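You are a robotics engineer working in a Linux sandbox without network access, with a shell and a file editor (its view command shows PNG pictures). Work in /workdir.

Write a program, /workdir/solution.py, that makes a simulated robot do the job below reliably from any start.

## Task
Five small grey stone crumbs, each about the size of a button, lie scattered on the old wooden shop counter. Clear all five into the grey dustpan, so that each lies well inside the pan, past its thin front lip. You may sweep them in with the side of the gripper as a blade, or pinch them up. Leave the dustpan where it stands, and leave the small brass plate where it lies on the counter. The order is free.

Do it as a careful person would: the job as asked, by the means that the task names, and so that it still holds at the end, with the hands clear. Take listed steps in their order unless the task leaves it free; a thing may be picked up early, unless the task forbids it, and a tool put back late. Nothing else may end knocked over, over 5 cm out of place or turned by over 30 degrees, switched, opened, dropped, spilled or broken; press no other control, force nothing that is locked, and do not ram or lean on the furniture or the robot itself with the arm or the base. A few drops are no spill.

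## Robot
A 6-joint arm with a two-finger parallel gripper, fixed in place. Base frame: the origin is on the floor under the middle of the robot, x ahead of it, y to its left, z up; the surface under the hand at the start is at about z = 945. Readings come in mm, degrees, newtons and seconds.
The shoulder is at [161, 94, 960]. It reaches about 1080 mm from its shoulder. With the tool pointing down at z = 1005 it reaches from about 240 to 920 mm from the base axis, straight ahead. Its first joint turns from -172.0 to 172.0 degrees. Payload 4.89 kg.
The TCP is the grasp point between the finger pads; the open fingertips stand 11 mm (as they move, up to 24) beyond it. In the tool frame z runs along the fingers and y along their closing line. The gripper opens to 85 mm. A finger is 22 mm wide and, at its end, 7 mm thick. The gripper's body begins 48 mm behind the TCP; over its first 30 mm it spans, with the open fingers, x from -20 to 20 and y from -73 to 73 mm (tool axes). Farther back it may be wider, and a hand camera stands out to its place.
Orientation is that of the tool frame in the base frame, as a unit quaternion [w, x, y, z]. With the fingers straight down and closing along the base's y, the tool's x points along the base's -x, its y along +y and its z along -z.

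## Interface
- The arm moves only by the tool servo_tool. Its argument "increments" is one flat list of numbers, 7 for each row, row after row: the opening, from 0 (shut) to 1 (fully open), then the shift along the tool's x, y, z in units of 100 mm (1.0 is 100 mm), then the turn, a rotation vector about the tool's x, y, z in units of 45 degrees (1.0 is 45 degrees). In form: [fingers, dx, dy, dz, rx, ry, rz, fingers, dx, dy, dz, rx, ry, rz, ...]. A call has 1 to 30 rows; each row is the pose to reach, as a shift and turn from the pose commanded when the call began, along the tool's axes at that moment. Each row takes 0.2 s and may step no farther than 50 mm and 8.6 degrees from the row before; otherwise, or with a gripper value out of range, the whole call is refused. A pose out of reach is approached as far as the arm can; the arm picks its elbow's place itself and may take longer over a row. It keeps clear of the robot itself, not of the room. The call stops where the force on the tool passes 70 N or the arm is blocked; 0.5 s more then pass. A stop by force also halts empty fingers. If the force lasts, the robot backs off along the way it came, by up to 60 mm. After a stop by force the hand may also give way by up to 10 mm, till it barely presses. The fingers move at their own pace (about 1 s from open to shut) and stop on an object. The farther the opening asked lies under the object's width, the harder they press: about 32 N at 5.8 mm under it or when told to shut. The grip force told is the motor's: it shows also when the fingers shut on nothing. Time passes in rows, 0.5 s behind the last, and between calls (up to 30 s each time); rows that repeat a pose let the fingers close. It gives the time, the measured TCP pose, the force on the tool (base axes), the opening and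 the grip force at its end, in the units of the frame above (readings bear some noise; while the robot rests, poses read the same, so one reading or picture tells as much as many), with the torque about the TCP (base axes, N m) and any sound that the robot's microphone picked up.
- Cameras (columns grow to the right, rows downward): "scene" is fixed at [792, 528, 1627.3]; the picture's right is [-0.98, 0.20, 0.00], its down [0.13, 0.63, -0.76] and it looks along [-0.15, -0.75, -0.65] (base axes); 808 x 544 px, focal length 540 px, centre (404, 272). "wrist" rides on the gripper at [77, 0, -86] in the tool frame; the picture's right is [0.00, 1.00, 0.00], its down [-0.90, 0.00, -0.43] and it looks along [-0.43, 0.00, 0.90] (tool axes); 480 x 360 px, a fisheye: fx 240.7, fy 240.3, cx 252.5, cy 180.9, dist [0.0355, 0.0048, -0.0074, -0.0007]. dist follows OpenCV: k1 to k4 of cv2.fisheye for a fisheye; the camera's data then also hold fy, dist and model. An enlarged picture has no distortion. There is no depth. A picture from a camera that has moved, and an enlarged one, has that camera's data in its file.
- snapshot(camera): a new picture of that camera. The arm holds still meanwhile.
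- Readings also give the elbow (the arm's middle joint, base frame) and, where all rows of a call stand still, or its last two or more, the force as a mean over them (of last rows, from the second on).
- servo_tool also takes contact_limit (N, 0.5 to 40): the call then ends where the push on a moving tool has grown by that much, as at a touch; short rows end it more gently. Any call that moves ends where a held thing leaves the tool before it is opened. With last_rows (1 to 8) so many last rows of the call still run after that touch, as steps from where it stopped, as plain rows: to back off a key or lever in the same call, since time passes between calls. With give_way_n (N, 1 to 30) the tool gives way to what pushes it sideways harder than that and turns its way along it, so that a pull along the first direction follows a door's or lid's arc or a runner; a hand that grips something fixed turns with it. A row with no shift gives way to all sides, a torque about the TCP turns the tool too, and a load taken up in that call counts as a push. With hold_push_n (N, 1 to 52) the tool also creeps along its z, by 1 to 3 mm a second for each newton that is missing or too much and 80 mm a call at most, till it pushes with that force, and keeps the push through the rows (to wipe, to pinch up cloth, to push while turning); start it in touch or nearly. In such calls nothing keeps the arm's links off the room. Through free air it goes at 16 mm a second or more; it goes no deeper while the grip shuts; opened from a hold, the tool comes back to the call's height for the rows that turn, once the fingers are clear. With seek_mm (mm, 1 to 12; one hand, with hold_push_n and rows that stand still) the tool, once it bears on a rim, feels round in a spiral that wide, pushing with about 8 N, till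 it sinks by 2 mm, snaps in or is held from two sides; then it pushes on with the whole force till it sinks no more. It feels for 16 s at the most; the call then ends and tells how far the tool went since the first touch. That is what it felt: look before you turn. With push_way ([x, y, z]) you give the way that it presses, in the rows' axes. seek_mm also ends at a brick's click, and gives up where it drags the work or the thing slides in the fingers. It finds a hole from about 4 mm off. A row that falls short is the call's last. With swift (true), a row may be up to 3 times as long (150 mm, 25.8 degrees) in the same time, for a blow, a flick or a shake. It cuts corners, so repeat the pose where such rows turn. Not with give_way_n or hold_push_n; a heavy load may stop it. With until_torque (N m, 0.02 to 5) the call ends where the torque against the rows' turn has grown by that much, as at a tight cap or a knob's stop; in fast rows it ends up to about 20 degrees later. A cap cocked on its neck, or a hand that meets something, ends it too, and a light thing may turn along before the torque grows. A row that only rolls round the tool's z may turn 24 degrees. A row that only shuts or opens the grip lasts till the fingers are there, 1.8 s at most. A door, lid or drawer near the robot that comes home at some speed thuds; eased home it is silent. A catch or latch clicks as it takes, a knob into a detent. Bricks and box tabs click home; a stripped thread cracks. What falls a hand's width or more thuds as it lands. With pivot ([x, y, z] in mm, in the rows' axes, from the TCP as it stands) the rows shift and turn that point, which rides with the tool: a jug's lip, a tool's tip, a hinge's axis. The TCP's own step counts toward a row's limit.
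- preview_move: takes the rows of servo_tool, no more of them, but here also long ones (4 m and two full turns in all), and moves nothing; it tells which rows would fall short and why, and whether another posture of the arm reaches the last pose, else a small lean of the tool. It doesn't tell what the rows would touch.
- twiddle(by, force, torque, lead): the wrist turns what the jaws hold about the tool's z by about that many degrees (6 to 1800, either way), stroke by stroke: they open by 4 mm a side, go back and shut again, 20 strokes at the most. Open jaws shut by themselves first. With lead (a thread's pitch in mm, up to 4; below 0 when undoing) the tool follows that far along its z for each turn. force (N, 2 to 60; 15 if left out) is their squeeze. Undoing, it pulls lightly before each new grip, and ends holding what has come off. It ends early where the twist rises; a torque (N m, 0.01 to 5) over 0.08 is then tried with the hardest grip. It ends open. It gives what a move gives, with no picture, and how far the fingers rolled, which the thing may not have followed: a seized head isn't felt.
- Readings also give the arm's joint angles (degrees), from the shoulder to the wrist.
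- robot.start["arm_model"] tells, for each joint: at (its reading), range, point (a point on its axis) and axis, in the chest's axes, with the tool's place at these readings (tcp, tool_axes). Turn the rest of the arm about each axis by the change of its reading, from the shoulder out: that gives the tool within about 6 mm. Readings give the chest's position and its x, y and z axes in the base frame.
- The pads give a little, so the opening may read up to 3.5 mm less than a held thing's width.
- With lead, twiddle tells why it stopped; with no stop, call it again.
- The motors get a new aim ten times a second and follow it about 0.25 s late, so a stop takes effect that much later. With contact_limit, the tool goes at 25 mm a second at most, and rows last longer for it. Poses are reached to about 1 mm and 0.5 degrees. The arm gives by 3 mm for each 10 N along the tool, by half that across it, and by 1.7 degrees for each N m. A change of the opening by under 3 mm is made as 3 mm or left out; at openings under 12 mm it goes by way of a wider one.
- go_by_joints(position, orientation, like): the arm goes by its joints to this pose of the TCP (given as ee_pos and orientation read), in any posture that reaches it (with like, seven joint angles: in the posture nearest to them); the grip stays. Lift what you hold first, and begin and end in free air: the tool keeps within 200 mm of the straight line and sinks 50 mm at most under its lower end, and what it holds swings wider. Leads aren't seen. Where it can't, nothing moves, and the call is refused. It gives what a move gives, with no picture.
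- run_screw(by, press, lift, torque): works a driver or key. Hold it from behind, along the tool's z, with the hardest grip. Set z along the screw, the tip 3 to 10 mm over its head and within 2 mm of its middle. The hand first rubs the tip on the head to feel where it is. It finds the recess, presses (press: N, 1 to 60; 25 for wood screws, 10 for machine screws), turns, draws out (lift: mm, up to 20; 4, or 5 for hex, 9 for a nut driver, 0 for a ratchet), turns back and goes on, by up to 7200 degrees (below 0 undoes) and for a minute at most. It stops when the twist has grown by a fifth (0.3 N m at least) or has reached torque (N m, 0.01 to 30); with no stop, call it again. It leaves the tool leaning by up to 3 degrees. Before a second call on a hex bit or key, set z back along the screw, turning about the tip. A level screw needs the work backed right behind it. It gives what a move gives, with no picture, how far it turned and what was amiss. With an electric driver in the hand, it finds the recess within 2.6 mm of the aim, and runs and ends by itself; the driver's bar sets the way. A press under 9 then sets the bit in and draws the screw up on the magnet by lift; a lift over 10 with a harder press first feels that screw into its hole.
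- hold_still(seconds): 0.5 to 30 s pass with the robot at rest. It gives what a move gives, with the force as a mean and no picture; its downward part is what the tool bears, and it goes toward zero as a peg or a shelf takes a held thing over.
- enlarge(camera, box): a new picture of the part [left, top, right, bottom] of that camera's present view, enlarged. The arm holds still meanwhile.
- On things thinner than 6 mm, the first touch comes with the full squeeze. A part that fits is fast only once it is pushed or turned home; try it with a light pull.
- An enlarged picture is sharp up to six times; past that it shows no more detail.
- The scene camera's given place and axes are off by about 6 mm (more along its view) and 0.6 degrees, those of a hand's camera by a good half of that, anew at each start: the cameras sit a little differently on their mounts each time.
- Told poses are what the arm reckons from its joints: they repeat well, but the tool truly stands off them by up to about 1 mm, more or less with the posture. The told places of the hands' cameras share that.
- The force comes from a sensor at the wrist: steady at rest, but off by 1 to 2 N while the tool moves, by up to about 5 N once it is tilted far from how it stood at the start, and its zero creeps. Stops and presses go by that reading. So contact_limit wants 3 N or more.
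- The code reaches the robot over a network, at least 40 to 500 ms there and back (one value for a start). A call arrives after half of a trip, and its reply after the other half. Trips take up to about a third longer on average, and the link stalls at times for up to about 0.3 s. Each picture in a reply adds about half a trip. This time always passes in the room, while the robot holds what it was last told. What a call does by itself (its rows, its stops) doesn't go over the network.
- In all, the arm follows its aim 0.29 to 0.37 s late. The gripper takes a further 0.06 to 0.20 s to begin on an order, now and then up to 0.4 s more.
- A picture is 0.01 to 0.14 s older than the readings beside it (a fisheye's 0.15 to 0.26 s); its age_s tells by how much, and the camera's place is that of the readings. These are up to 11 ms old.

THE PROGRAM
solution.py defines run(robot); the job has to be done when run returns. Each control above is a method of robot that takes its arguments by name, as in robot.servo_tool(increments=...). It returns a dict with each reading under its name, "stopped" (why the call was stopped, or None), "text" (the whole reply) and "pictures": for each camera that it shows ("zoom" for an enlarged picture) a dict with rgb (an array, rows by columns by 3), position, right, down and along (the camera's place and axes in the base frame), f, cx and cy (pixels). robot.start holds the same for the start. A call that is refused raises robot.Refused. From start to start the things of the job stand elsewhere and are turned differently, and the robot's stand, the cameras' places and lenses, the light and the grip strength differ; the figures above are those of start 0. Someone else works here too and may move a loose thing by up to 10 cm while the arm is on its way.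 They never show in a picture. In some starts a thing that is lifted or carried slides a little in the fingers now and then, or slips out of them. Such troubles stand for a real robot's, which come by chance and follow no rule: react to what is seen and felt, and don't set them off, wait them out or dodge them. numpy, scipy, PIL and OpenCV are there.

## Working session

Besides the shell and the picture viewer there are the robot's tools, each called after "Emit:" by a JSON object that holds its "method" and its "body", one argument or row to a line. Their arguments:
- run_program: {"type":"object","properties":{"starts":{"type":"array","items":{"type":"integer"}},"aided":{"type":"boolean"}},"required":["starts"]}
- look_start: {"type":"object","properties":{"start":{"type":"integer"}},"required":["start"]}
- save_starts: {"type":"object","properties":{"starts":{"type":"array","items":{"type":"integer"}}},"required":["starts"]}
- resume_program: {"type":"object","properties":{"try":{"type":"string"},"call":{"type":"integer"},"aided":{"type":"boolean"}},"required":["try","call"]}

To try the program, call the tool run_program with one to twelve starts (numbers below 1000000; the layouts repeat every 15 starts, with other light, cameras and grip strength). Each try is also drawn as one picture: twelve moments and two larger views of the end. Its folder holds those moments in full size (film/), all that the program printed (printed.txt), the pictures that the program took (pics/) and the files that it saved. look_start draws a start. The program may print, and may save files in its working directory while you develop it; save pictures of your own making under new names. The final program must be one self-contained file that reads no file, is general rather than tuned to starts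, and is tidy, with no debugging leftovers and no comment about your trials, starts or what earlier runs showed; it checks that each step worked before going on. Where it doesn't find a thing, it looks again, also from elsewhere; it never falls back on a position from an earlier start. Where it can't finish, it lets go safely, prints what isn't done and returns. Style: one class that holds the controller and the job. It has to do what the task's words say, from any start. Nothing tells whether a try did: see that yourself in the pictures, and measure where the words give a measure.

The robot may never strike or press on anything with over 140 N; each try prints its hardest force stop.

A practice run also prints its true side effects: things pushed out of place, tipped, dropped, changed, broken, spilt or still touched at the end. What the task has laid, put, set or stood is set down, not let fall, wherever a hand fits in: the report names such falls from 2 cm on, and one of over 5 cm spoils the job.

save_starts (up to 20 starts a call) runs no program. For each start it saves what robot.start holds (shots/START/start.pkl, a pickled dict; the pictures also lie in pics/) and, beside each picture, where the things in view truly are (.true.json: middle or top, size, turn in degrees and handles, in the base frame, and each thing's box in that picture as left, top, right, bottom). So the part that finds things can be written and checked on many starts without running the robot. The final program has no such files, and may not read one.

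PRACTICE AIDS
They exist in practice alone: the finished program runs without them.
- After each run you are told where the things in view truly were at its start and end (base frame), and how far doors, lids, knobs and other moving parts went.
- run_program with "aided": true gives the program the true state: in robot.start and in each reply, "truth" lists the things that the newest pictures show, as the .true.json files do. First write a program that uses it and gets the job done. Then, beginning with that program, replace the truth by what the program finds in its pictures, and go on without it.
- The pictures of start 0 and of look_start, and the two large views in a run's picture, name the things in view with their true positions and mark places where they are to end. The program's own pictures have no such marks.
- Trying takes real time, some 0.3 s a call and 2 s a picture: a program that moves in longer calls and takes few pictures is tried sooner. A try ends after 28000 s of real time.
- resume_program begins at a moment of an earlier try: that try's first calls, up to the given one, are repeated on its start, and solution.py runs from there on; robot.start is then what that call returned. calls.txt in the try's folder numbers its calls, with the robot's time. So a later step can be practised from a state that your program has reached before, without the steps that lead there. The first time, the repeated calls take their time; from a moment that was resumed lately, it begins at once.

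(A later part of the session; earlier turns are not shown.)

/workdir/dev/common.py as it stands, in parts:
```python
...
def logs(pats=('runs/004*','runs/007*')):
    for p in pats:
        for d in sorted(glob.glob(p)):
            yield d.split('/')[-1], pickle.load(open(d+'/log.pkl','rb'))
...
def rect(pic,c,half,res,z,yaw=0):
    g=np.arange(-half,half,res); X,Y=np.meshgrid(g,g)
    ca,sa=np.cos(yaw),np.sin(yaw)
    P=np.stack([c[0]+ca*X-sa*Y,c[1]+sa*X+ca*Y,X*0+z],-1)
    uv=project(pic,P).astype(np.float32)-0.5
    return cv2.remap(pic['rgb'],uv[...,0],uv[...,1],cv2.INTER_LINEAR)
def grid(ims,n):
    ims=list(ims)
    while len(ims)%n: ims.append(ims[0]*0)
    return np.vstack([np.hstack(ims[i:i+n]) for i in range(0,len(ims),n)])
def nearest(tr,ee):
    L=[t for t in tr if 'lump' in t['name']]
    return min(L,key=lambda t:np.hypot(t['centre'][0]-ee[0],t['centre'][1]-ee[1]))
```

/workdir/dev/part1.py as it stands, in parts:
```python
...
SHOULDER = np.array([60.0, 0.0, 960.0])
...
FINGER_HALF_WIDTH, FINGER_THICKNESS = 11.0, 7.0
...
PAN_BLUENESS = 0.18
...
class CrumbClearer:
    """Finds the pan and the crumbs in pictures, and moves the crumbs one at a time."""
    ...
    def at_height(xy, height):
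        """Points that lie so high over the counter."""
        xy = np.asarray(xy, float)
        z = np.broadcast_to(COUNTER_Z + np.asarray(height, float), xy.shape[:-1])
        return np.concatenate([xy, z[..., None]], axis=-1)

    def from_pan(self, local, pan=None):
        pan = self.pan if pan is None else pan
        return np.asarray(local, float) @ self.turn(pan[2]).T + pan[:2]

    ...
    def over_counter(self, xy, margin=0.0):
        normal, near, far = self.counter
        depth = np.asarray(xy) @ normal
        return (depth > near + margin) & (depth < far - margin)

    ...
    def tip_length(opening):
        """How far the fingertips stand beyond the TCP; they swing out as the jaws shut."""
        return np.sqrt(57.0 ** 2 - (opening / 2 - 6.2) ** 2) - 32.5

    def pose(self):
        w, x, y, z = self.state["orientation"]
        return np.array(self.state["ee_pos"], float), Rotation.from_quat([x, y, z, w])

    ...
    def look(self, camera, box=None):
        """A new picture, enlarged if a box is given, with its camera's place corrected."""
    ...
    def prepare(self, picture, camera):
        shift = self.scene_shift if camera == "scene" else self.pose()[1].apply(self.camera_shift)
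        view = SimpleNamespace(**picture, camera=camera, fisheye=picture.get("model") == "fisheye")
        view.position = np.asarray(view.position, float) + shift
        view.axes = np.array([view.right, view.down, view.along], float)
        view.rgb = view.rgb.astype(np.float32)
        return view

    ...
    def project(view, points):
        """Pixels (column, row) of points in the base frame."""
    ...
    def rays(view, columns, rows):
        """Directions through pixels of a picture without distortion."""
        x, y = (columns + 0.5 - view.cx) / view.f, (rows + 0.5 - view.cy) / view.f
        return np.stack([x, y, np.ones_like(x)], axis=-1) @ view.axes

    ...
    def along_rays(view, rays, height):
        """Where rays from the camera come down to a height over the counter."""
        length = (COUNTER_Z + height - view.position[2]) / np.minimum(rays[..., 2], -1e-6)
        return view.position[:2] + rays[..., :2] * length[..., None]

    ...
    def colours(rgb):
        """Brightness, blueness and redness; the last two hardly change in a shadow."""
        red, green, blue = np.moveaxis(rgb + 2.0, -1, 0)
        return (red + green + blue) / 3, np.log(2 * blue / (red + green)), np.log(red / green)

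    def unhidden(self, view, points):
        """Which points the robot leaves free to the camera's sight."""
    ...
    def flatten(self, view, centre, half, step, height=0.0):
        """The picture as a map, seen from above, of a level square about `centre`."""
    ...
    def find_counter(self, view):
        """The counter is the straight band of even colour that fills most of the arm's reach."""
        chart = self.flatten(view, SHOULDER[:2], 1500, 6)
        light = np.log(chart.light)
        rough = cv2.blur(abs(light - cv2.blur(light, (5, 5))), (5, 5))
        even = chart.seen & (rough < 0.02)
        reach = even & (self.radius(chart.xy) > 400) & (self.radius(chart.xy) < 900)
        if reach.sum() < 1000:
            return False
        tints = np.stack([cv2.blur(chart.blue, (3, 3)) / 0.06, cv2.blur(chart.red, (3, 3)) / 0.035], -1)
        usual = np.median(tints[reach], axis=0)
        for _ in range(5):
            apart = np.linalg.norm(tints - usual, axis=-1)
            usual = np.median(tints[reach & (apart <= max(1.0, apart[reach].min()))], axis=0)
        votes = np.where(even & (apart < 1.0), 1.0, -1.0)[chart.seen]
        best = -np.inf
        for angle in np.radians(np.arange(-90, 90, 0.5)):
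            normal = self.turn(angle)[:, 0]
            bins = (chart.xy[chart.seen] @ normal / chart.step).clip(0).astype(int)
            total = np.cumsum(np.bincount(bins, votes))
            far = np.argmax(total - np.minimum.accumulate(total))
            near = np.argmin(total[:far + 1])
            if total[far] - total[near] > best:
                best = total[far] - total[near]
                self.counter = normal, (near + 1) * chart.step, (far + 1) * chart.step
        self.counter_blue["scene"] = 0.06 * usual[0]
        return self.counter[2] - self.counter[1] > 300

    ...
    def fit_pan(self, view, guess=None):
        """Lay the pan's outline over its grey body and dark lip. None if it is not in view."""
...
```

View /workdir/dev/a.png

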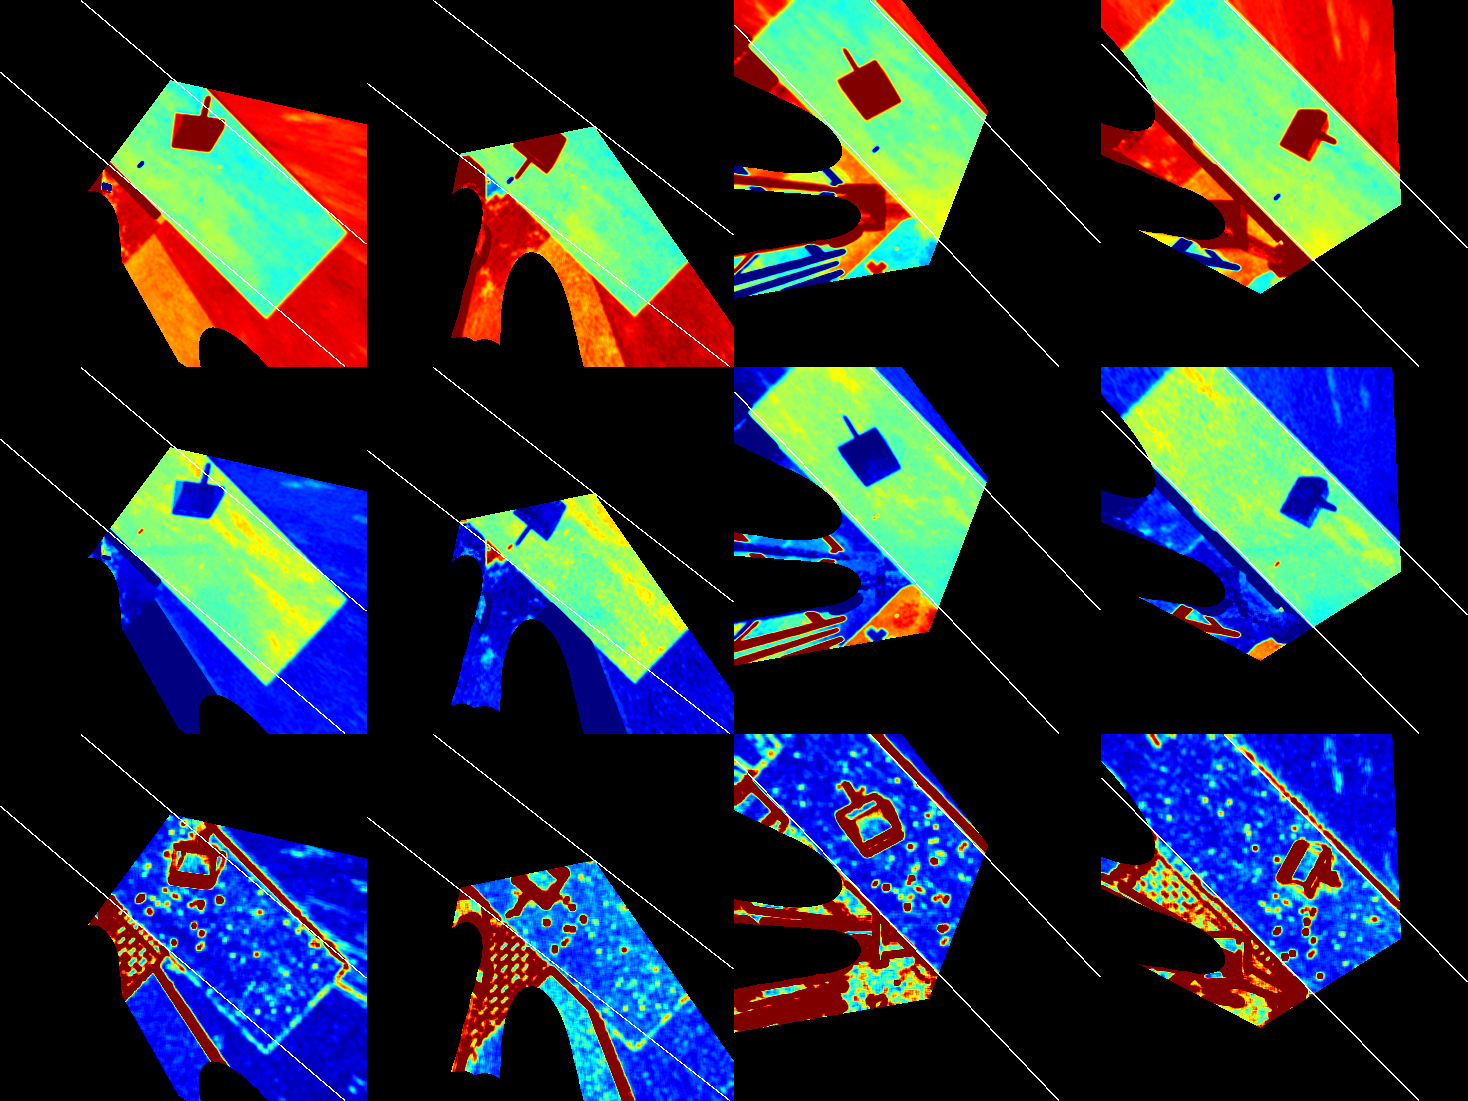

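```bash
cd /workdir; python3 - <<'E'
s=open('dev/part1.py').read()
a=s.index('        chart = self.flatten(view, SHOULDER[:2], 1500, 6)'); b=s.index('        best = -np.inf')
s=s[:a]+'''        chart = self.flatten(view, SHOULDER[:2], 1200, 5)
        radius = self.radius(chart.xy)
        seen = chart.seen & (radius < 1200)
        reach = seen & (radius > 450) & (radius < 850)
        if reach.sum() < 1000:
            return False
        tints = np.stack([chart.blue / 0.07, chart.red / 0.04], axis=-1)
        usual = max(tints[reach][::reach.sum() // 50],
                    key=lambda tint: (np.linalg.norm(tints[reach] - tint, axis=-1) < 0.5).sum())
        wood = np.linalg.norm(tints - usual, axis=-1) < 1.0
        votes = np.where(wood, 1.0, -0.5)[seen]
'''+s[b:]
s=s.replace("bins = (chart.xy[chart.seen] @","bins = (chart.xy[seen] @").replace("= 0.06 * usual[0]","= np.median(chart.blue[reach & wood])")
open('dev/part1.py','w').write(s)
E
cat > dev/part2.py <<'E'

    def calibrate_wrist_camera(self):
        """Find where the camera truly sits, from where it sees the two open fingertips."""
        view = self.look("wrist", (125, 170, 380, 275))
        light, blue, _ = self.colours(cv2.GaussianBlur(view.rgb, (0, 0), 0.8))
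        counter = cv2.dilate(cv2.medianBlur(light.astype(np.uint8), 9), np.ones((25, 25)))
        fingers = (light < 0.7 * counter) | (blue - self.counter_blue["wrist"] > PAN_BLUENESS / 2)
        labels, _ = ndimage.label(ndimage.binary_opening(fingers, iterations=2))
        tcp, tool = self.pose()
        width = self.state["width"]
        across, offsets = [], []
        for side in (-1, 1):
            tip = tcp + tool.apply([FINGER_HALF_WIDTH, side * (width + FINGER_THICKNESS) / 2,
                                    self.tip_length(width)])
            column, row = self.project(view, tip + tool.apply([0, 0, -12])).astype(int)
            near = labels[max(row - 15, 0):row + 15, max(column - 15, 0):column + 15]
            if not near.any():
                return
            rows, columns = np.nonzero(labels == np.bincount(near[near > 0]).argmax())
            top = np.sort(rows)[10]
            end = columns[(rows > top + 1) & (rows < top + 6)]
            if not 0.5 < np.ptp(end) * np.linalg.norm(tip - view.position) / view.f / FINGER_THICKNESS < 2:
                return
            ray = self.rays(view, end.mean(), top - 0.5)
            across.append(np.eye(3) - np.outer(ray, ray) / (ray @ ray))
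            offsets.append(across[-1] @ (tip - view.position))
        shift = tool.inv().apply(np.linalg.solve(sum(across), sum(offsets)))
        if np.linalg.norm(shift) < 15:
            self.camera_shift += shift
            self.calibrated = True

    # ---------------------------------------------------------------- crumbs

    @staticmethod
    def crumb_of(points):
        """A crumb's outline, middle, length and width from points on its edges."""
        outline = cv2.convexHull(points.astype(np.float32))[:, 0].astype(float)
        angles = np.radians(np.arange(0, 180, 10))
        directions = np.stack([np.cos(angles), np.sin(angles)])
        spans = outline @ directions
        middles, sizes = (spans.max(axis=0) + spans.min(axis=0)) / 2, np.ptp(spans, axis=0)
        return SimpleNamespace(outline=outline, xy=2 * (directions * middles).mean(axis=1),
                               length=sizes.max(), width=sizes.min())

    def crumbs_on_counter(self, view):
        """Crumbs in an enlarged picture, and points of the brass plate.

        Crumbs have the counter's colour, but crisp edges; stains and shadows are blurred.
        """
        rows, columns = np.indices(view.rgb.shape[:2])
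        xy = self.along_rays(view, self.rays(view, columns, rows), 4.0)
        free = self.unhidden(view, self.at_height(xy, 4.0)) & self.over_counter(xy, -10)
        blue = self.colours(cv2.GaussianBlur(view.rgb, (0, 0), 2.0))[1] - self.counter_blue[view.camera]
        brass = ndimage.binary_opening(free & (blue < -0.25), iterations=2)
        wood = free & (blue > -0.17) & (blue < 0.11)
        wood = ndimage.binary_erosion(wood, iterations=6)
        if wood.sum() < 5000:
            return [], xy[brass][::10]

        level = np.log(view.rgb.mean(axis=-1) + 20)
        detail = cv2.GaussianBlur(level, (0, 0), 1.2) - cv2.GaussianBlur(level, (0, 0), 3.6)
        edges = np.hypot(cv2.Sobel(detail, -1, 1, 0), cv2.Sobel(detail, -1, 0, 1))
        grain = ndimage.percentile_filter(edges[::8, ::8], 35, size=17)
        grain = np.maximum(grain, 0.7 * np.percentile(edges[wood], 35))
        edges = wood * edges / (cv2.resize(grain, edges.shape[::-1]) + 1e-4)

        middle = self.at_height(np.median(xy[wood], axis=0), 0.0)
        pixel = np.linalg.norm(middle - view.position) / view.f
        labels, count = ndimage.label(edges > 4.2, np.ones((3, 3)))
        index = np.arange(count + 1)
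        lines = (ndimage.maximum(edges, labels, index) > 6.5) & (np.bincount(labels.ravel()) > 12)
        lines = lines[labels] & (labels > 0)
        groups, _ = ndimage.label(ndimage.distance_transform_edt(~lines) < 2.5 / pixel)
        crumbs = []
        for number in np.unique(groups[lines]):
            group = lines & (groups == number)
            peak = np.percentile(edges[group], 95)
            parts, _ = ndimage.label(group & (edges > 0.27 * peak), np.ones((3, 3)))
            crisp = (np.bincount(parts.ravel()) > 12)[parts] & (parts > 0)
            if crisp.sum() < 30:
                continue
            crumb = self.crumb_of(xy[crisp])
            crumb.strength = edges[crisp].sum() * pixel / 100
            crumb.peak = peak
            if 8 < crumb.width and 13 < crumb.length < 70:
                crumbs.append(crumb)
        return crumbs, xy[brass][::10]
E
cat dev/part1.py dev/part2.py > dev/cur.py; python3 dev/t1.py cur | cut -c1-36,60-95 | paste - - 
cat > dev/t2.py <<'E'
import sys,time; sys.path.insert(0,'dev')
from common import *
from types import SimpleNamespace
import importlib
S=importlib.import_module(sys.argv[1])
out=[];ims=[];fp=[]
for n,L in logs():
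    s=int(n.split('start')[1]); st=pickle.load(open(f'shots/{s}/start.pkl','rb'))
    j=S.CrumbClearer(SimpleNamespace(start=st)); v=j.prepare(st['pictures']['scene'],'scene')
    j.find_counter(v); j.pan=j.fit_pan(v); ps=j.pan.copy()
    line=n[4:]+' '
    seenpan=False
    for tag,pic,tr,ee,q,w in L:
        if tag!='tile': j.state=dict(st,ee_pos=ee,orientation=q,width=w)
        if tag=='pan' and not seenpan:
            seenpan=True
            pan=[t for t in tr if t['name']=='dustpan'][0]
            p=j.fit_pan(j.prepare(pic,'wrist'),j.pan)
            line+=' pan'+str(np.round([*(j.from_pan([42,0],p)-pan['centre'][:2]),(np.degrees(p[2])-pan['yaw']+180)%360-180],1))
        if tag in('tile','z1'):
            v=j.prepare(pic,'scene' if tag=='tile' else 'wrist')
            t0=time.time(); cr,br=j.crumbs_on_counter(v); dt=time.time()-t0
            T=[t for t in (L[0][2] if tag=='tile' else tr) if 'lump' in t['name']]
            tol=45 if tag=='tile' else 12
            for t in T:
                uv=j.project(v,np.array(t['centre'])); h,w_=v.rgb.shape[:2]
                if tag=='z1' and t is not nearest(tr,ee): continue
                if not(45<uv[0]<w_-45 and 45<uv[1]<h-45): continue
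                m=[c for c in cr if np.linalg.norm(c.xy-t['centre'][:2])<tol]
                if not m: print('MISS',n,tag,t['centre']); continue
                c=min(m,key=lambda c:np.linalg.norm(c.xy-t['centre'][:2]))
                out.append((tag=='tile',c.strength,c.peak,c.length-t['size'][0],c.width-t['size'][1]))
                if tag=='z1':
                    im=rect(pic,c.xy,24,0.3,949); cv2.polylines(im,[np.int32((c.outline-c.xy+24)/.3)],1,(255,0,0),1); ims.append(im)
            for c in cr:
                if min(np.linalg.norm(c.xy-t['centre'][:2]) for t in T)>tol+8:
                    print('FP',n,tag,c.xy.round(),'%.1f %.1f  %.0f %.0f'%(c.strength,c.peak,c.length,c.width))
    print(line,end=';')
o=np.array(out); np.set_printoptions(precision=1,suppress=True); print()
for k in (0,1): print(np.percentile(o[o[:,0]==k][:,1:],[0,5,50,95,100],axis=0))
print(dt)
cv2.imwrite('dev/a.png',grid(ims[-60:],10)[:,:,::-1])
E
python3 dev/t2.py cur
```

```text
  0 1 ang -45.0  340 w  755 lump 148  1 1 ang -45.5  340 w  750 lump  72	  2 1 ang -44.5  345 w  720 lump  80  3 1 ang -46.0  340 w  650 lump  99
  4 1 ang -44.5  335 w  755 lump 142  5 1 ang -44.0  405 w  750 lump 144	  6 1 ang -45.5  300 w  745 lump  58  7 1 ang -44.0  290 w  740 lump  85
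  8 1 ang -44.5  350 w  760 lump 138  9 1 ang -45.0  335 w  760 lump  77	 10 1 ang -45.0  350 w  765 lump  50 11 1 ang -45.0  340 w  745 lump  96
 12 1 ang -44.5  355 w  740 lump  43 13 1 ang -45.5  275 w  740 lump  86	 14 1 ang -45.0  285 w  735 lump  78 15 1 ang -45.5  335 w  750 lump 147
 16 1 ang -45.0  340 w  755 lump  77 17 1 ang -44.5  345 w  760 lump  80	 18 1 ang -44.5  350 w  745 lump 100 19 1 ang -44.0  350 w  745 lump 134
 20 1 ang -45.0  385 w  750 lump 164 21 1 ang -45.0  285 w  755 lump  77	 22 1 ang -45.5  285 w  745 lump  88 23 1 ang -45.5  340 w  750 lump 140
 24 1 ang -44.0  355 w  740 lump  61 25 1 ang -45.5  345 w  750 lump  54	 26 1 ang -45.5  355 w  770 lump  74 27 1 ang -45.5  335 w  740 lump  55
 28 1 ang -45.0  285 w  740 lump  78 29 1 ang -45.0  300 w  740 lump  63	 30 1 ang -44.5  355 w  740 lump 139 31 1 ang -44.5  350 w  755 lump  71
 32 1 ang -45.5  340 w  750 lump  78 33 1 ang -44.0  345 w  765 lump 109	 34 1 ang -45.0  345 w  750 lump 126 35 1 ang -44.5  370 w  765 lump 179
 36 1 ang -45.0  295 w  755 lump  67 37 1 ang -45.5  300 w  740 lump  73	 38 1 ang -44.0  340 w  755 lump 151 39 1 ang -45.5  350 w  745 lump  60
0.4391016960144043 0.187991619110107	
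FP 004_start1 tile [ 368. -122.] 9.2 18.0  19 8
FP 004_start1 tile [1081.   37.] 2.8 7.0  18 9
FP 004_start1 z1 [ 451. -259.] 4.6 7.1  25 9
start1  pan[-4.4  8.5  0.2];MISS 004_start7 tile [317.0, -212.0, 950.0]
MISS 004_start7 tile [562.0, -100.0, 950.0]
FP 004_start7 tile [848. -95.] 6.1 7.4  20 15
MISS 004_start7 tile [484.0, -115.0, 949.0]
FP 004_start7 tile [1055.  286.] 7.8 8.9  27 14
FP 004_start7 tile [1066.  272.] 4.2 7.8  21 12
FP 004_start7 tile [1013.   81.] 3.0 6.8  19 12
start7  pan[ 2.5 -4.4 -0.6];FP 007_start10 tile [  272. -1273.] 16.5 19.9  27 19
FP 007_start10 tile [  172. -1164.] 15.5 15.5  47 25
FP 007_start10 tile [  106. -1105.] 8.5 15.1  23 19
FP 007_start10 tile [-130. -868.] 8.2 13.6  26 18
FP 007_start10 tile [  131. -1106.] 3.3 9.3  16 12
FP 007_start10 tile [  109. -1071.] 12.6 22.4  28 11
FP 007_start10 tile [  229. -1188.] 13.4 17.1  26 18
FP 007_start10 tile [   71. -1025.] 2.0 7.5  22 10
FP 007_start10 tile [  31. -983.] 3.4 14.1  14 9
FP 007_start10 tile [  70. -967.] 25.6 16.5  42 23
FP 007_start10 tile [ -43. -857.] 3.4 11.4  18 11
FP 007_start10 tile [  71. -934.] 4.6 11.8  15 11
FP 007_start10 tile [  253. -1110.] 10.7 16.9  19 15
FP 007_start10 tile [ 143. -994.] 5.2 12.8  15 12
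FP 007_start10 tile [  21. -857.] 9.1 20.5  20 15
FP 007_start10 tile [ 163. -890.] 46.2 16.4  47 41
FP 007_start10 tile [ 222. -953.] 17.1 15.9  42 20
FP 007_start10 tile [ 205. -934.] 13.1 15.8  26 21
FP 007_start10 tile [  385. -1007.] 11.4 14.4  27 13
FP 007_start10 tile [  427. -1004.] 11.8 16.1  25 15
FP 007_start10 tile [ 101. -646.] 29.9 16.2  39 28
FP 007_start10 tile [ 132. -656.] 9.7 12.3  28 13
FP 007_start10 tile [ 229. -718.] 9.1 11.1  20 17
FP 007_start10 tile [ 329. -806.] 13.8 12.1  29 18
FP 007_start10 tile [ 419. -900.] 6.4 10.4  23 16
FP 007_start10 tile [ 176. -624.] 22.3 18.6  31 16
FP 007_start10 tile [ 408. -807.] 10.9 11.2  27 14
FP 007_start10 tile [ 443. -817.] 6.4 9.6  15 10
FP 007_start10 tile [ 230. -593.] 8.1 10.9  21 16
FP 007_start10 tile [ 314. -652.] 5.6 9.9  20 9
FP 007_start10 tile [ 257. -583.] 9.1 11.5  24 14
FP 007_start10 tile [ 521. -831.] 8.4 9.6  26 12
FP 007_start10 tile [ 286. -561.] 13.0 9.2  28 21
FP 007_start10 tile [ 388. -510.] 19.6 10.0  44 23
FP 007_start10 tile [ 375. -473.] 8.6 8.9  21 11
FP 007_start10 tile [ 416. -259.] 10.9 10.2  47 9
start10  pan[-4.   1.6  0.7];FP 007_start11 tile [ 658. -609.] 80.8 19.2  68 27
FP 007_start11 tile [ 642. -517.] 23.2 10.7  38 22
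FP 007_start11 tile [ 676. -533.] 13.3 10.5  23 14
FP 007_start11 tile [ 748. -588.] 14.0 19.1  17 11
FP 007_start11 tile [ 713. -523.] 38.6 17.1  46 24
FP 007_start11 tile [ 706. -475.] 6.5 9.8  14 9
FP 007_start11 tile [ 628. -350.] 20.1 9.6  35 19
FP 007_start11 tile [ 875. -491.] 13.9 14.6  15 11
FP 007_start11 tile [ 752. -102.] 6.1 9.8  20 10
FP 007_start11 tile [ 776. -108.] 7.2 9.6  19 11
FP 007_start11 tile [ 971. -233.] 14.0 8.9  31 17
FP 007_start11 tile [ 906. -132.] 42.6 13.1  31 22
FP 007_start11 tile [1052. -215.] 15.4 8.6  29 16
FP 007_start11 tile [1102. -213.] 11.3 8.5  28 24
FP 007_start11 tile [1012. -101.] 7.3 9.2  18 9
FP 007_start11 tile [730. -89.] 52.0 12.7  33 27
FP 007_start11 z1 [ 813. -148.] 56.2 23.0  61 29
start11  pan[-0.1  0.2  0.1];FP 007_start12 tile [ 379. -742.] 6.5 9.3  24 16
FP 007_start12 tile [ 454. -746.] 5.7 8.7  22 14
FP 007_start12 tile [ 487. -754.] 2.6 7.7  13 9
FP 007_start12 tile [ 567. -773.] 2.7 6.8  14 9
FP 007_start12 tile [ 585. -766.] 2.7 7.6  14 9
FP 007_start12 tile [ 678. -800.] 3.7 8.3  21 10
FP 007_start12 tile [ 427. -609.] 17.2 10.7  37 25
FP 007_start12 tile [ 659. -730.] 13.9 11.1  38 21
FP 007_start12 tile [ 591. -680.] 10.8 10.0  23 15
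FP 007_start12 tile [ 692. -743.] 4.9 9.7  15 12
FP 007_start12 tile [ 732. -743.] 4.1 8.5  15 10
FP 007_start12 tile [ 557. -550.] 10.6 8.4  32 23
FP 007_start12 tile [ 588. -555.] 4.9 7.6  20 10
FP 007_start12 tile [ 886. -560.] 6.7 8.3  23 13
FP 007_start12 tile [ 831. -444.] 11.7 17.5  30 15
FP 007_start12 tile [ 768. -347.] 13.7 10.6  55 11
FP 007_start12 tile [ 638. -273.] 2.1 6.7  19 12
FP 007_start12 tile [ 907. -434.] 3.9 9.2  25 8
FP 007_start12 tile [ 705. -231.] 12.9 8.2  31 20
FP 007_start12 tile [ 732. -249.] 8.0 8.8  19 14
FP 007_start12 tile [ 771. -234.] 17.2 7.7  50 31
start12  pan[-3.3  8.2 -0.7];FP 007_start13 tile [ 642. -505.] 4.9 8.2  14 9
FP 007_start13 tile [ 452. -244.] 4.5 8.0  14 9
FP 007_start13 tile [  42. -587.] 18.4 11.4  35 27
FP 007_start13 tile [  72. -599.] 6.1 10.6  20 9
FP 007_start13 tile [   0. -453.] 10.3 8.2  33 17
FP 007_start13 tile [ 106. -441.] 13.8 12.3  34 21
FP 007_start13 tile [  62. -384.] 5.7 9.5  16 10
FP 007_start13 tile [ 324. -931.] 8.1 10.4  21 12
FP 007_start13 tile [ 369. -930.] 26.0 15.7  30 24
FP 007_start13 tile [ 269. -740.] 8.5 8.8  24 17
FP 007_start13 tile [ 257. -717.] 7.9 9.4  20 13
FP 007_start13 tile [ 123. -569.] 10.2 13.9  18 14
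FP 007_start13 tile [ 274. -684.] 16.1 7.9  56 19
FP 007_start13 tile [ 171. -536.] 5.2 7.7  17 14
FP 007_start13 tile [ 254. -593.] 5.7 8.3  18 8
start13  pan[ 0.7 -3.1 -0.3];FP 007_start14 tile [703. 266.] 6.0 9.4  21 12
FP 007_start14 tile [ 381. -316.] 17.6 18.0  46 11
FP 007_start14 tile [983.  30.] 9.4 10.1  31 17
FP 007_start14 tile [841. 127.] 4.0 6.8  19 15
FP 007_start14 tile [788. -46.] 3.3 8.4  27 9
FP 007_start14 tile [ 818. -133.] 12.1 9.4  29 19
FP 007_start14 tile [650. -93.] 13.1 8.5  35 19
FP 007_start14 tile [ 636. -272.] 3.1 9.6  15 9
FP 007_start14 tile [ 607. -280.] 4.9 7.2  17 11
FP 007_start14 tile [ 575. -265.] 3.4 7.0  21 13
FP 007_start14 z1 [431.  11.] 22.4 11.0  32 8
start14  pan[ 5.7 -5.7 -1. ];FP 007_start15 tile [ 680. -780.] 5.1 11.3  14 10
FP 007_start15 tile [ 607. -763.] 8.6 9.2  26 17
FP 007_start15 tile [ 601. -720.] 7.9 9.3  25 13
FP 007_start15 tile [ 658. -701.] 5.8 7.8  27 18
FP 007_start15 tile [ 656. -617.] 16.3 10.9  33 18
FP 007_start15 tile [ 624. -612.] 8.3 11.3  19 13
FP 007_start15 tile [ 738. -598.] 4.3 9.7  16 9
FP 007_start15 tile [ 820. -582.] 20.8 8.3  66 27
FP 007_start15 tile [ 700. -543.] 8.3 11.6  25 15
start15  pan[-4.   1.7  0.3];FP 007_start2 tile [481.  -4.] 29.4 28.5  57 11
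FP 007_start2 tile [471. -40.] 3.5 7.7  16 11
FP 007_start2 tile [464. -96.] 7.0 8.6  28 13
FP 007_start2 tile [ 510. -248.] 5.1 9.2  24 14
FP 007_start2 tile [ 497. -287.] 9.1 8.5  26 17
FP 007_start2 tile [ 445. -292.] 6.6 9.0  17 10
FP 007_start2 tile [1286. -155.] 6.2 9.6  33 16
FP 007_start2 tile [1203. -175.] 12.0 16.7  29 22
FP 007_start2 tile [1022.   10.] 24.3 13.3  47 30
FP 007_start2 tile [1027.  -39.] 6.9 10.4  25 13
FP 007_start2 tile [1075. -176.] 4.6 10.6  14 10
FP 007_start2 tile [1051. -235.] 21.9 9.0  67 28
FP 007_start2 tile [ 969. -122.] 6.4 11.4  18 12
FP 007_start2 tile [1007. -234.] 15.8 11.2  30 19
FP 007_start2 tile [847. -74.] 29.4 12.4  41 28
FP 007_start2 tile [ 868. -150.] 31.0 18.2  32 21
FP 007_start2 tile [ 928. -252.] 9.0 9.9  28 15
FP 007_start2 tile [ 821. -108.] 10.8 13.7  19 10
FP 007_start2 tile [ 768. -155.] 9.5 10.7  21 10
FP 007_start2 tile [ 743. -127.] 7.8 12.5  18 8
FP 007_start2 tile [907. 346.] 6.1 10.7  23 10
FP 007_start2 tile [938. 314.] 10.4 16.0  28 10
FP 007_start2 tile [1003.  200.] 26.5 15.2  49 24
FP 007_start2 tile [963. 250.] 11.2 12.3  30 16
FP 007_start2 tile [874. 287.] 5.4 9.9  20 12
FP 007_start2 tile [944.  58.] 6.5 10.3  23 16
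FP 007_start2 tile [887. 102.] 6.8 8.7  20 16
FP 007_start2 tile [750. 236.] 11.3 13.2  25 12
FP 007_start2 tile [891.  17.] 12.2 10.1  28 20
FP 007_start2 tile [707. 157.] 8.1 15.9  17 10
FP 007_start2 tile [ 792. -399.] 4.6 7.8  25 9
FP 007_start2 tile [ 638. -273.] 24.3 10.4  42 28
FP 007_start2 tile [ 663. -294.] 8.5 8.6  18 14
FP 007_start2 tile [ 603. -363.] 12.6 9.3  31 19
FP 007_start2 tile [ 566. -326.] 6.3 8.2  16 10
FP 007_start2 tile [ 479. -368.] 5.3 8.2  18 8
FP 007_start2 tile [ 719. -701.] 36.9 34.4  63 8
start2  pan[0.9 0.  0.4];FP 007_start4 tile [ 527. -381.] 27.1 19.9  63 13
FP 007_start4 tile [1296.  379.] 8.8 13.4  15 10
FP 007_start4 tile [1248.  374.] 9.0 10.3  27 14
FP 007_start4 tile [1150.  383.] 7.7 8.3  28 13
FP 007_start4 tile [1042.  381.] 18.7 12.2  27 20
FP 007_start4 tile [958. 414.] 7.0 11.3  15 9
FP 007_start4 tile [1138.  339.] 5.9 7.7  23 12
FP 007_start4 tile [1257.  280.] 4.9 9.0  16 9
FP 007_start4 tile [1129.  307.] 26.1 9.2  62 36
FP 007_start4 tile [925. 389.] 15.4 9.7  37 14
FP 007_start4 tile [1222.  262.] 3.5 6.8  22 9
FP 007_start4 tile [1206.  255.] 3.8 8.2  14 9
FP 007_start4 tile [901. 364.] 3.4 7.0  16 9
FP 007_start4 tile [1089.  232.] 37.2 10.6  60 32
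FP 007_start4 tile [969. 266.] 11.5 8.8  29 15
FP 007_start4 tile [1002.  231.] 13.7 11.8  19 14
FP 007_start4 tile [1019.  203.] 7.2 7.9  18 15
FP 007_start4 tile [884. 110.] 3.4 7.2  16 10
FP 007_start4 tile [951.  63.] 7.5 8.4  24 11
FP 007_start4 tile [1042.   21.] 16.4 8.8  30 18
FP 007_start4 tile [886.  23.] 4.5 9.0  13 9
FP 007_start4 tile [682. -38.] 16.5 8.3  39 22
FP 007_start4 tile [ 868. -156.] 18.5 9.1  30 20
start4  pan[3.3 3.8 0.7];FP 007_start5 tile [  -85. -1157.] 10.3 12.5  36 17
FP 007_start5 tile [-205. -853.] 26.9 20.9  36 28
FP 007_start5 tile [-209. -808.] 55.2 94.7  58 12
FP 007_start5 tile [  -40. -1144.] 11.8 16.9  24 18
FP 007_start5 tile [ -84. -977.] 42.5 17.7  59 39
FP 007_start5 tile [-134. -886.] 7.5 12.8  20 12
FP 007_start5 tile [  -50. -1021.] 4.3 9.5  18 11
FP 007_start5 tile [ -82. -880.] 38.3 13.6  62 36
FP 007_start5 tile [   31. -1030.] 12.7 18.6  24 16
FP 007_start5 tile [ -86. -718.] 13.5 20.8  19 15
FP 007_start5 tile [   5. -766.] 11.7 12.9  40 16
FP 007_start5 tile [ 131. -982.] 27.5 14.1  38 23
FP 007_start5 tile [  84. -875.] 9.3 17.6  19 14
FP 007_start5 tile [ 133. -948.] 5.7 13.3  14 10
FP 007_start5 tile [  51. -726.] 9.4 18.2  20 16
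FP 007_start5 tile [  81. -623.] 12.8 11.1  24 20
FP 007_start5 tile [ 166. -676.] 31.1 14.8  50 31
FP 007_start5 tile [ 115. -532.] 19.6 10.2  44 22
FP 007_start5 tile [ 225. -647.] 5.6 12.9  14 10
FP 007_start5 tile [ 175. -466.] 11.2 9.5  24 13
FP 007_start5 tile [ 220. -525.] 23.7 14.7  35 21
FP 007_start5 tile [ 339. -464.] 3.8 6.7  16 10
FP 007_start5 tile [ 441. -556.] 14.8 10.5  34 22
FP 007_start5 tile [ 422. -503.] 4.8 7.7  16 11
FP 007_start5 tile [ 433. -526.] 10.2 11.8  19 17
FP 007_start5 tile [ 570. -628.] 35.2 9.2  53 40
FP 007_start5 tile [ 473. -356.] 5.7 8.5  18 12
FP 007_start5 tile [ 504. -329.] 10.1 8.9  22 16
FP 007_start5 tile [ 604. -516.] 7.5 7.6  15 9
FP 007_start5 tile [ 602. -499.] 5.7 7.9  21 9
FP 007_start5 tile [ 561. -324.] 10.7 8.4  27 18
FP 007_start5 tile [ 632. -362.] 5.5 7.5  16 9
FP 007_start5 tile [ 526. -127.] 7.0 8.5  21 13
FP 007_start5 z1 [758. -61.] 16.5 9.2  37 16
start5  pan[3.2 0.7 1.1];start6  pan[-0.   1.4  0.6];FP 007_start8 tile [ 646. -294.] 10.9 8.1  25 14
FP 007_start8 tile [ 677. -309.] 7.9 8.9  19 15
FP 007_start8 tile [ 714. -299.] 11.4 7.2  41 31
FP 007_start8 tile [ 392. -922.] 10.8 11.3  24 19
FP 007_start8 tile [ 384. -827.] 15.9 13.8  30 15
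FP 007_start8 tile [ 418. -838.] 6.9 11.0  15 11
FP 007_start8 tile [ 497. -852.] 7.4 8.2  26 11
FP 007_start8 tile [ 609. -884.] 5.4 9.8  13 11
FP 007_start8 tile [ 630. -871.] 7.7 8.2  35 10
FP 007_start8 tile [ 609. -821.] 30.1 11.0  54 37
FP 007_start8 tile [ 356. -686.] 27.4 12.5  39 26
FP 007_start8 tile [ 525. -759.] 13.0 10.8  25 15
FP 007_start8 tile [ 668. -825.] 7.7 10.0  19 12
FP 007_start8 tile [ 590. -766.] 6.3 9.1  25 11
FP 007_start8 tile [ 648. -740.] 6.5 8.1  24 18
FP 007_start8 tile [ 653. -654.] 7.0 7.8  24 15
FP 007_start8 tile [ 400. -343.] 10.3 7.1  40 16
FP 007_start8 tile [ 445. -310.] 3.8 8.2  17 10
FP 007_start8 tile [ 499. -306.] 6.7 7.7  28 13
FP 007_start8 z1 [ 729. -109.] 13.8 7.7  24 16
FP 007_start8 z1 [ 794. -148.] 6.9 8.6  20 10
FP 007_start8 z1 [ 856. -398.] 3.5 6.9  14 8
start8  pan[-0.4 -3.6  0.4];FP 007_start9 tile [ 206. -921.] 23.8 12.6  47 32
FP 007_start9 tile [ 161. -870.] 20.4 11.9  46 24
FP 007_start9 tile [ 373. -985.] 9.7 11.4  26 12
FP 007_start9 tile [ 420. -981.] 20.1 15.9  30 23
FP 007_start9 tile [ 407. -880.] 5.1 8.5  20 16
FP 007_start9 tile [ 398. -790.] 12.2 11.6  26 13
FP 007_start9 tile [ 509. -818.] 4.9 9.3  20 10
FP 007_start9 tile [ 306. -638.] 4.3 9.0  18 9
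FP 007_start9 tile [ 606. -788.] 10.6 9.7  37 17
FP 007_start9 tile [ 370. -653.] 21.9 10.4  36 26
FP 007_start9 tile [ 394. -519.] 4.2 7.8  15 10
FP 007_start9 tile [ 379. -488.] 4.5 7.4  16 10
start9  pan[-0.6  1.1 -0.2];
[[ 10.2  12.8  -2.2  -2.9]
 [ 28.6  14.4  -1.6  -0.9]
 [ 68.6  25.5   0.1   1.9]
 [123.1  42.1   2.5   4.6]
 [152.   56.4   5.    6. ]]
[[ 33.5  17.3 -11.4 -10.7]
 [ 50.2  24.6  -0.5  -0.8]
 [114.7  42.9   1.7   1.9]
 [285.7  93.1   9.7   5.2]
 [331.5 113.9  19.7  16.7]]
0.0628519058227539
```

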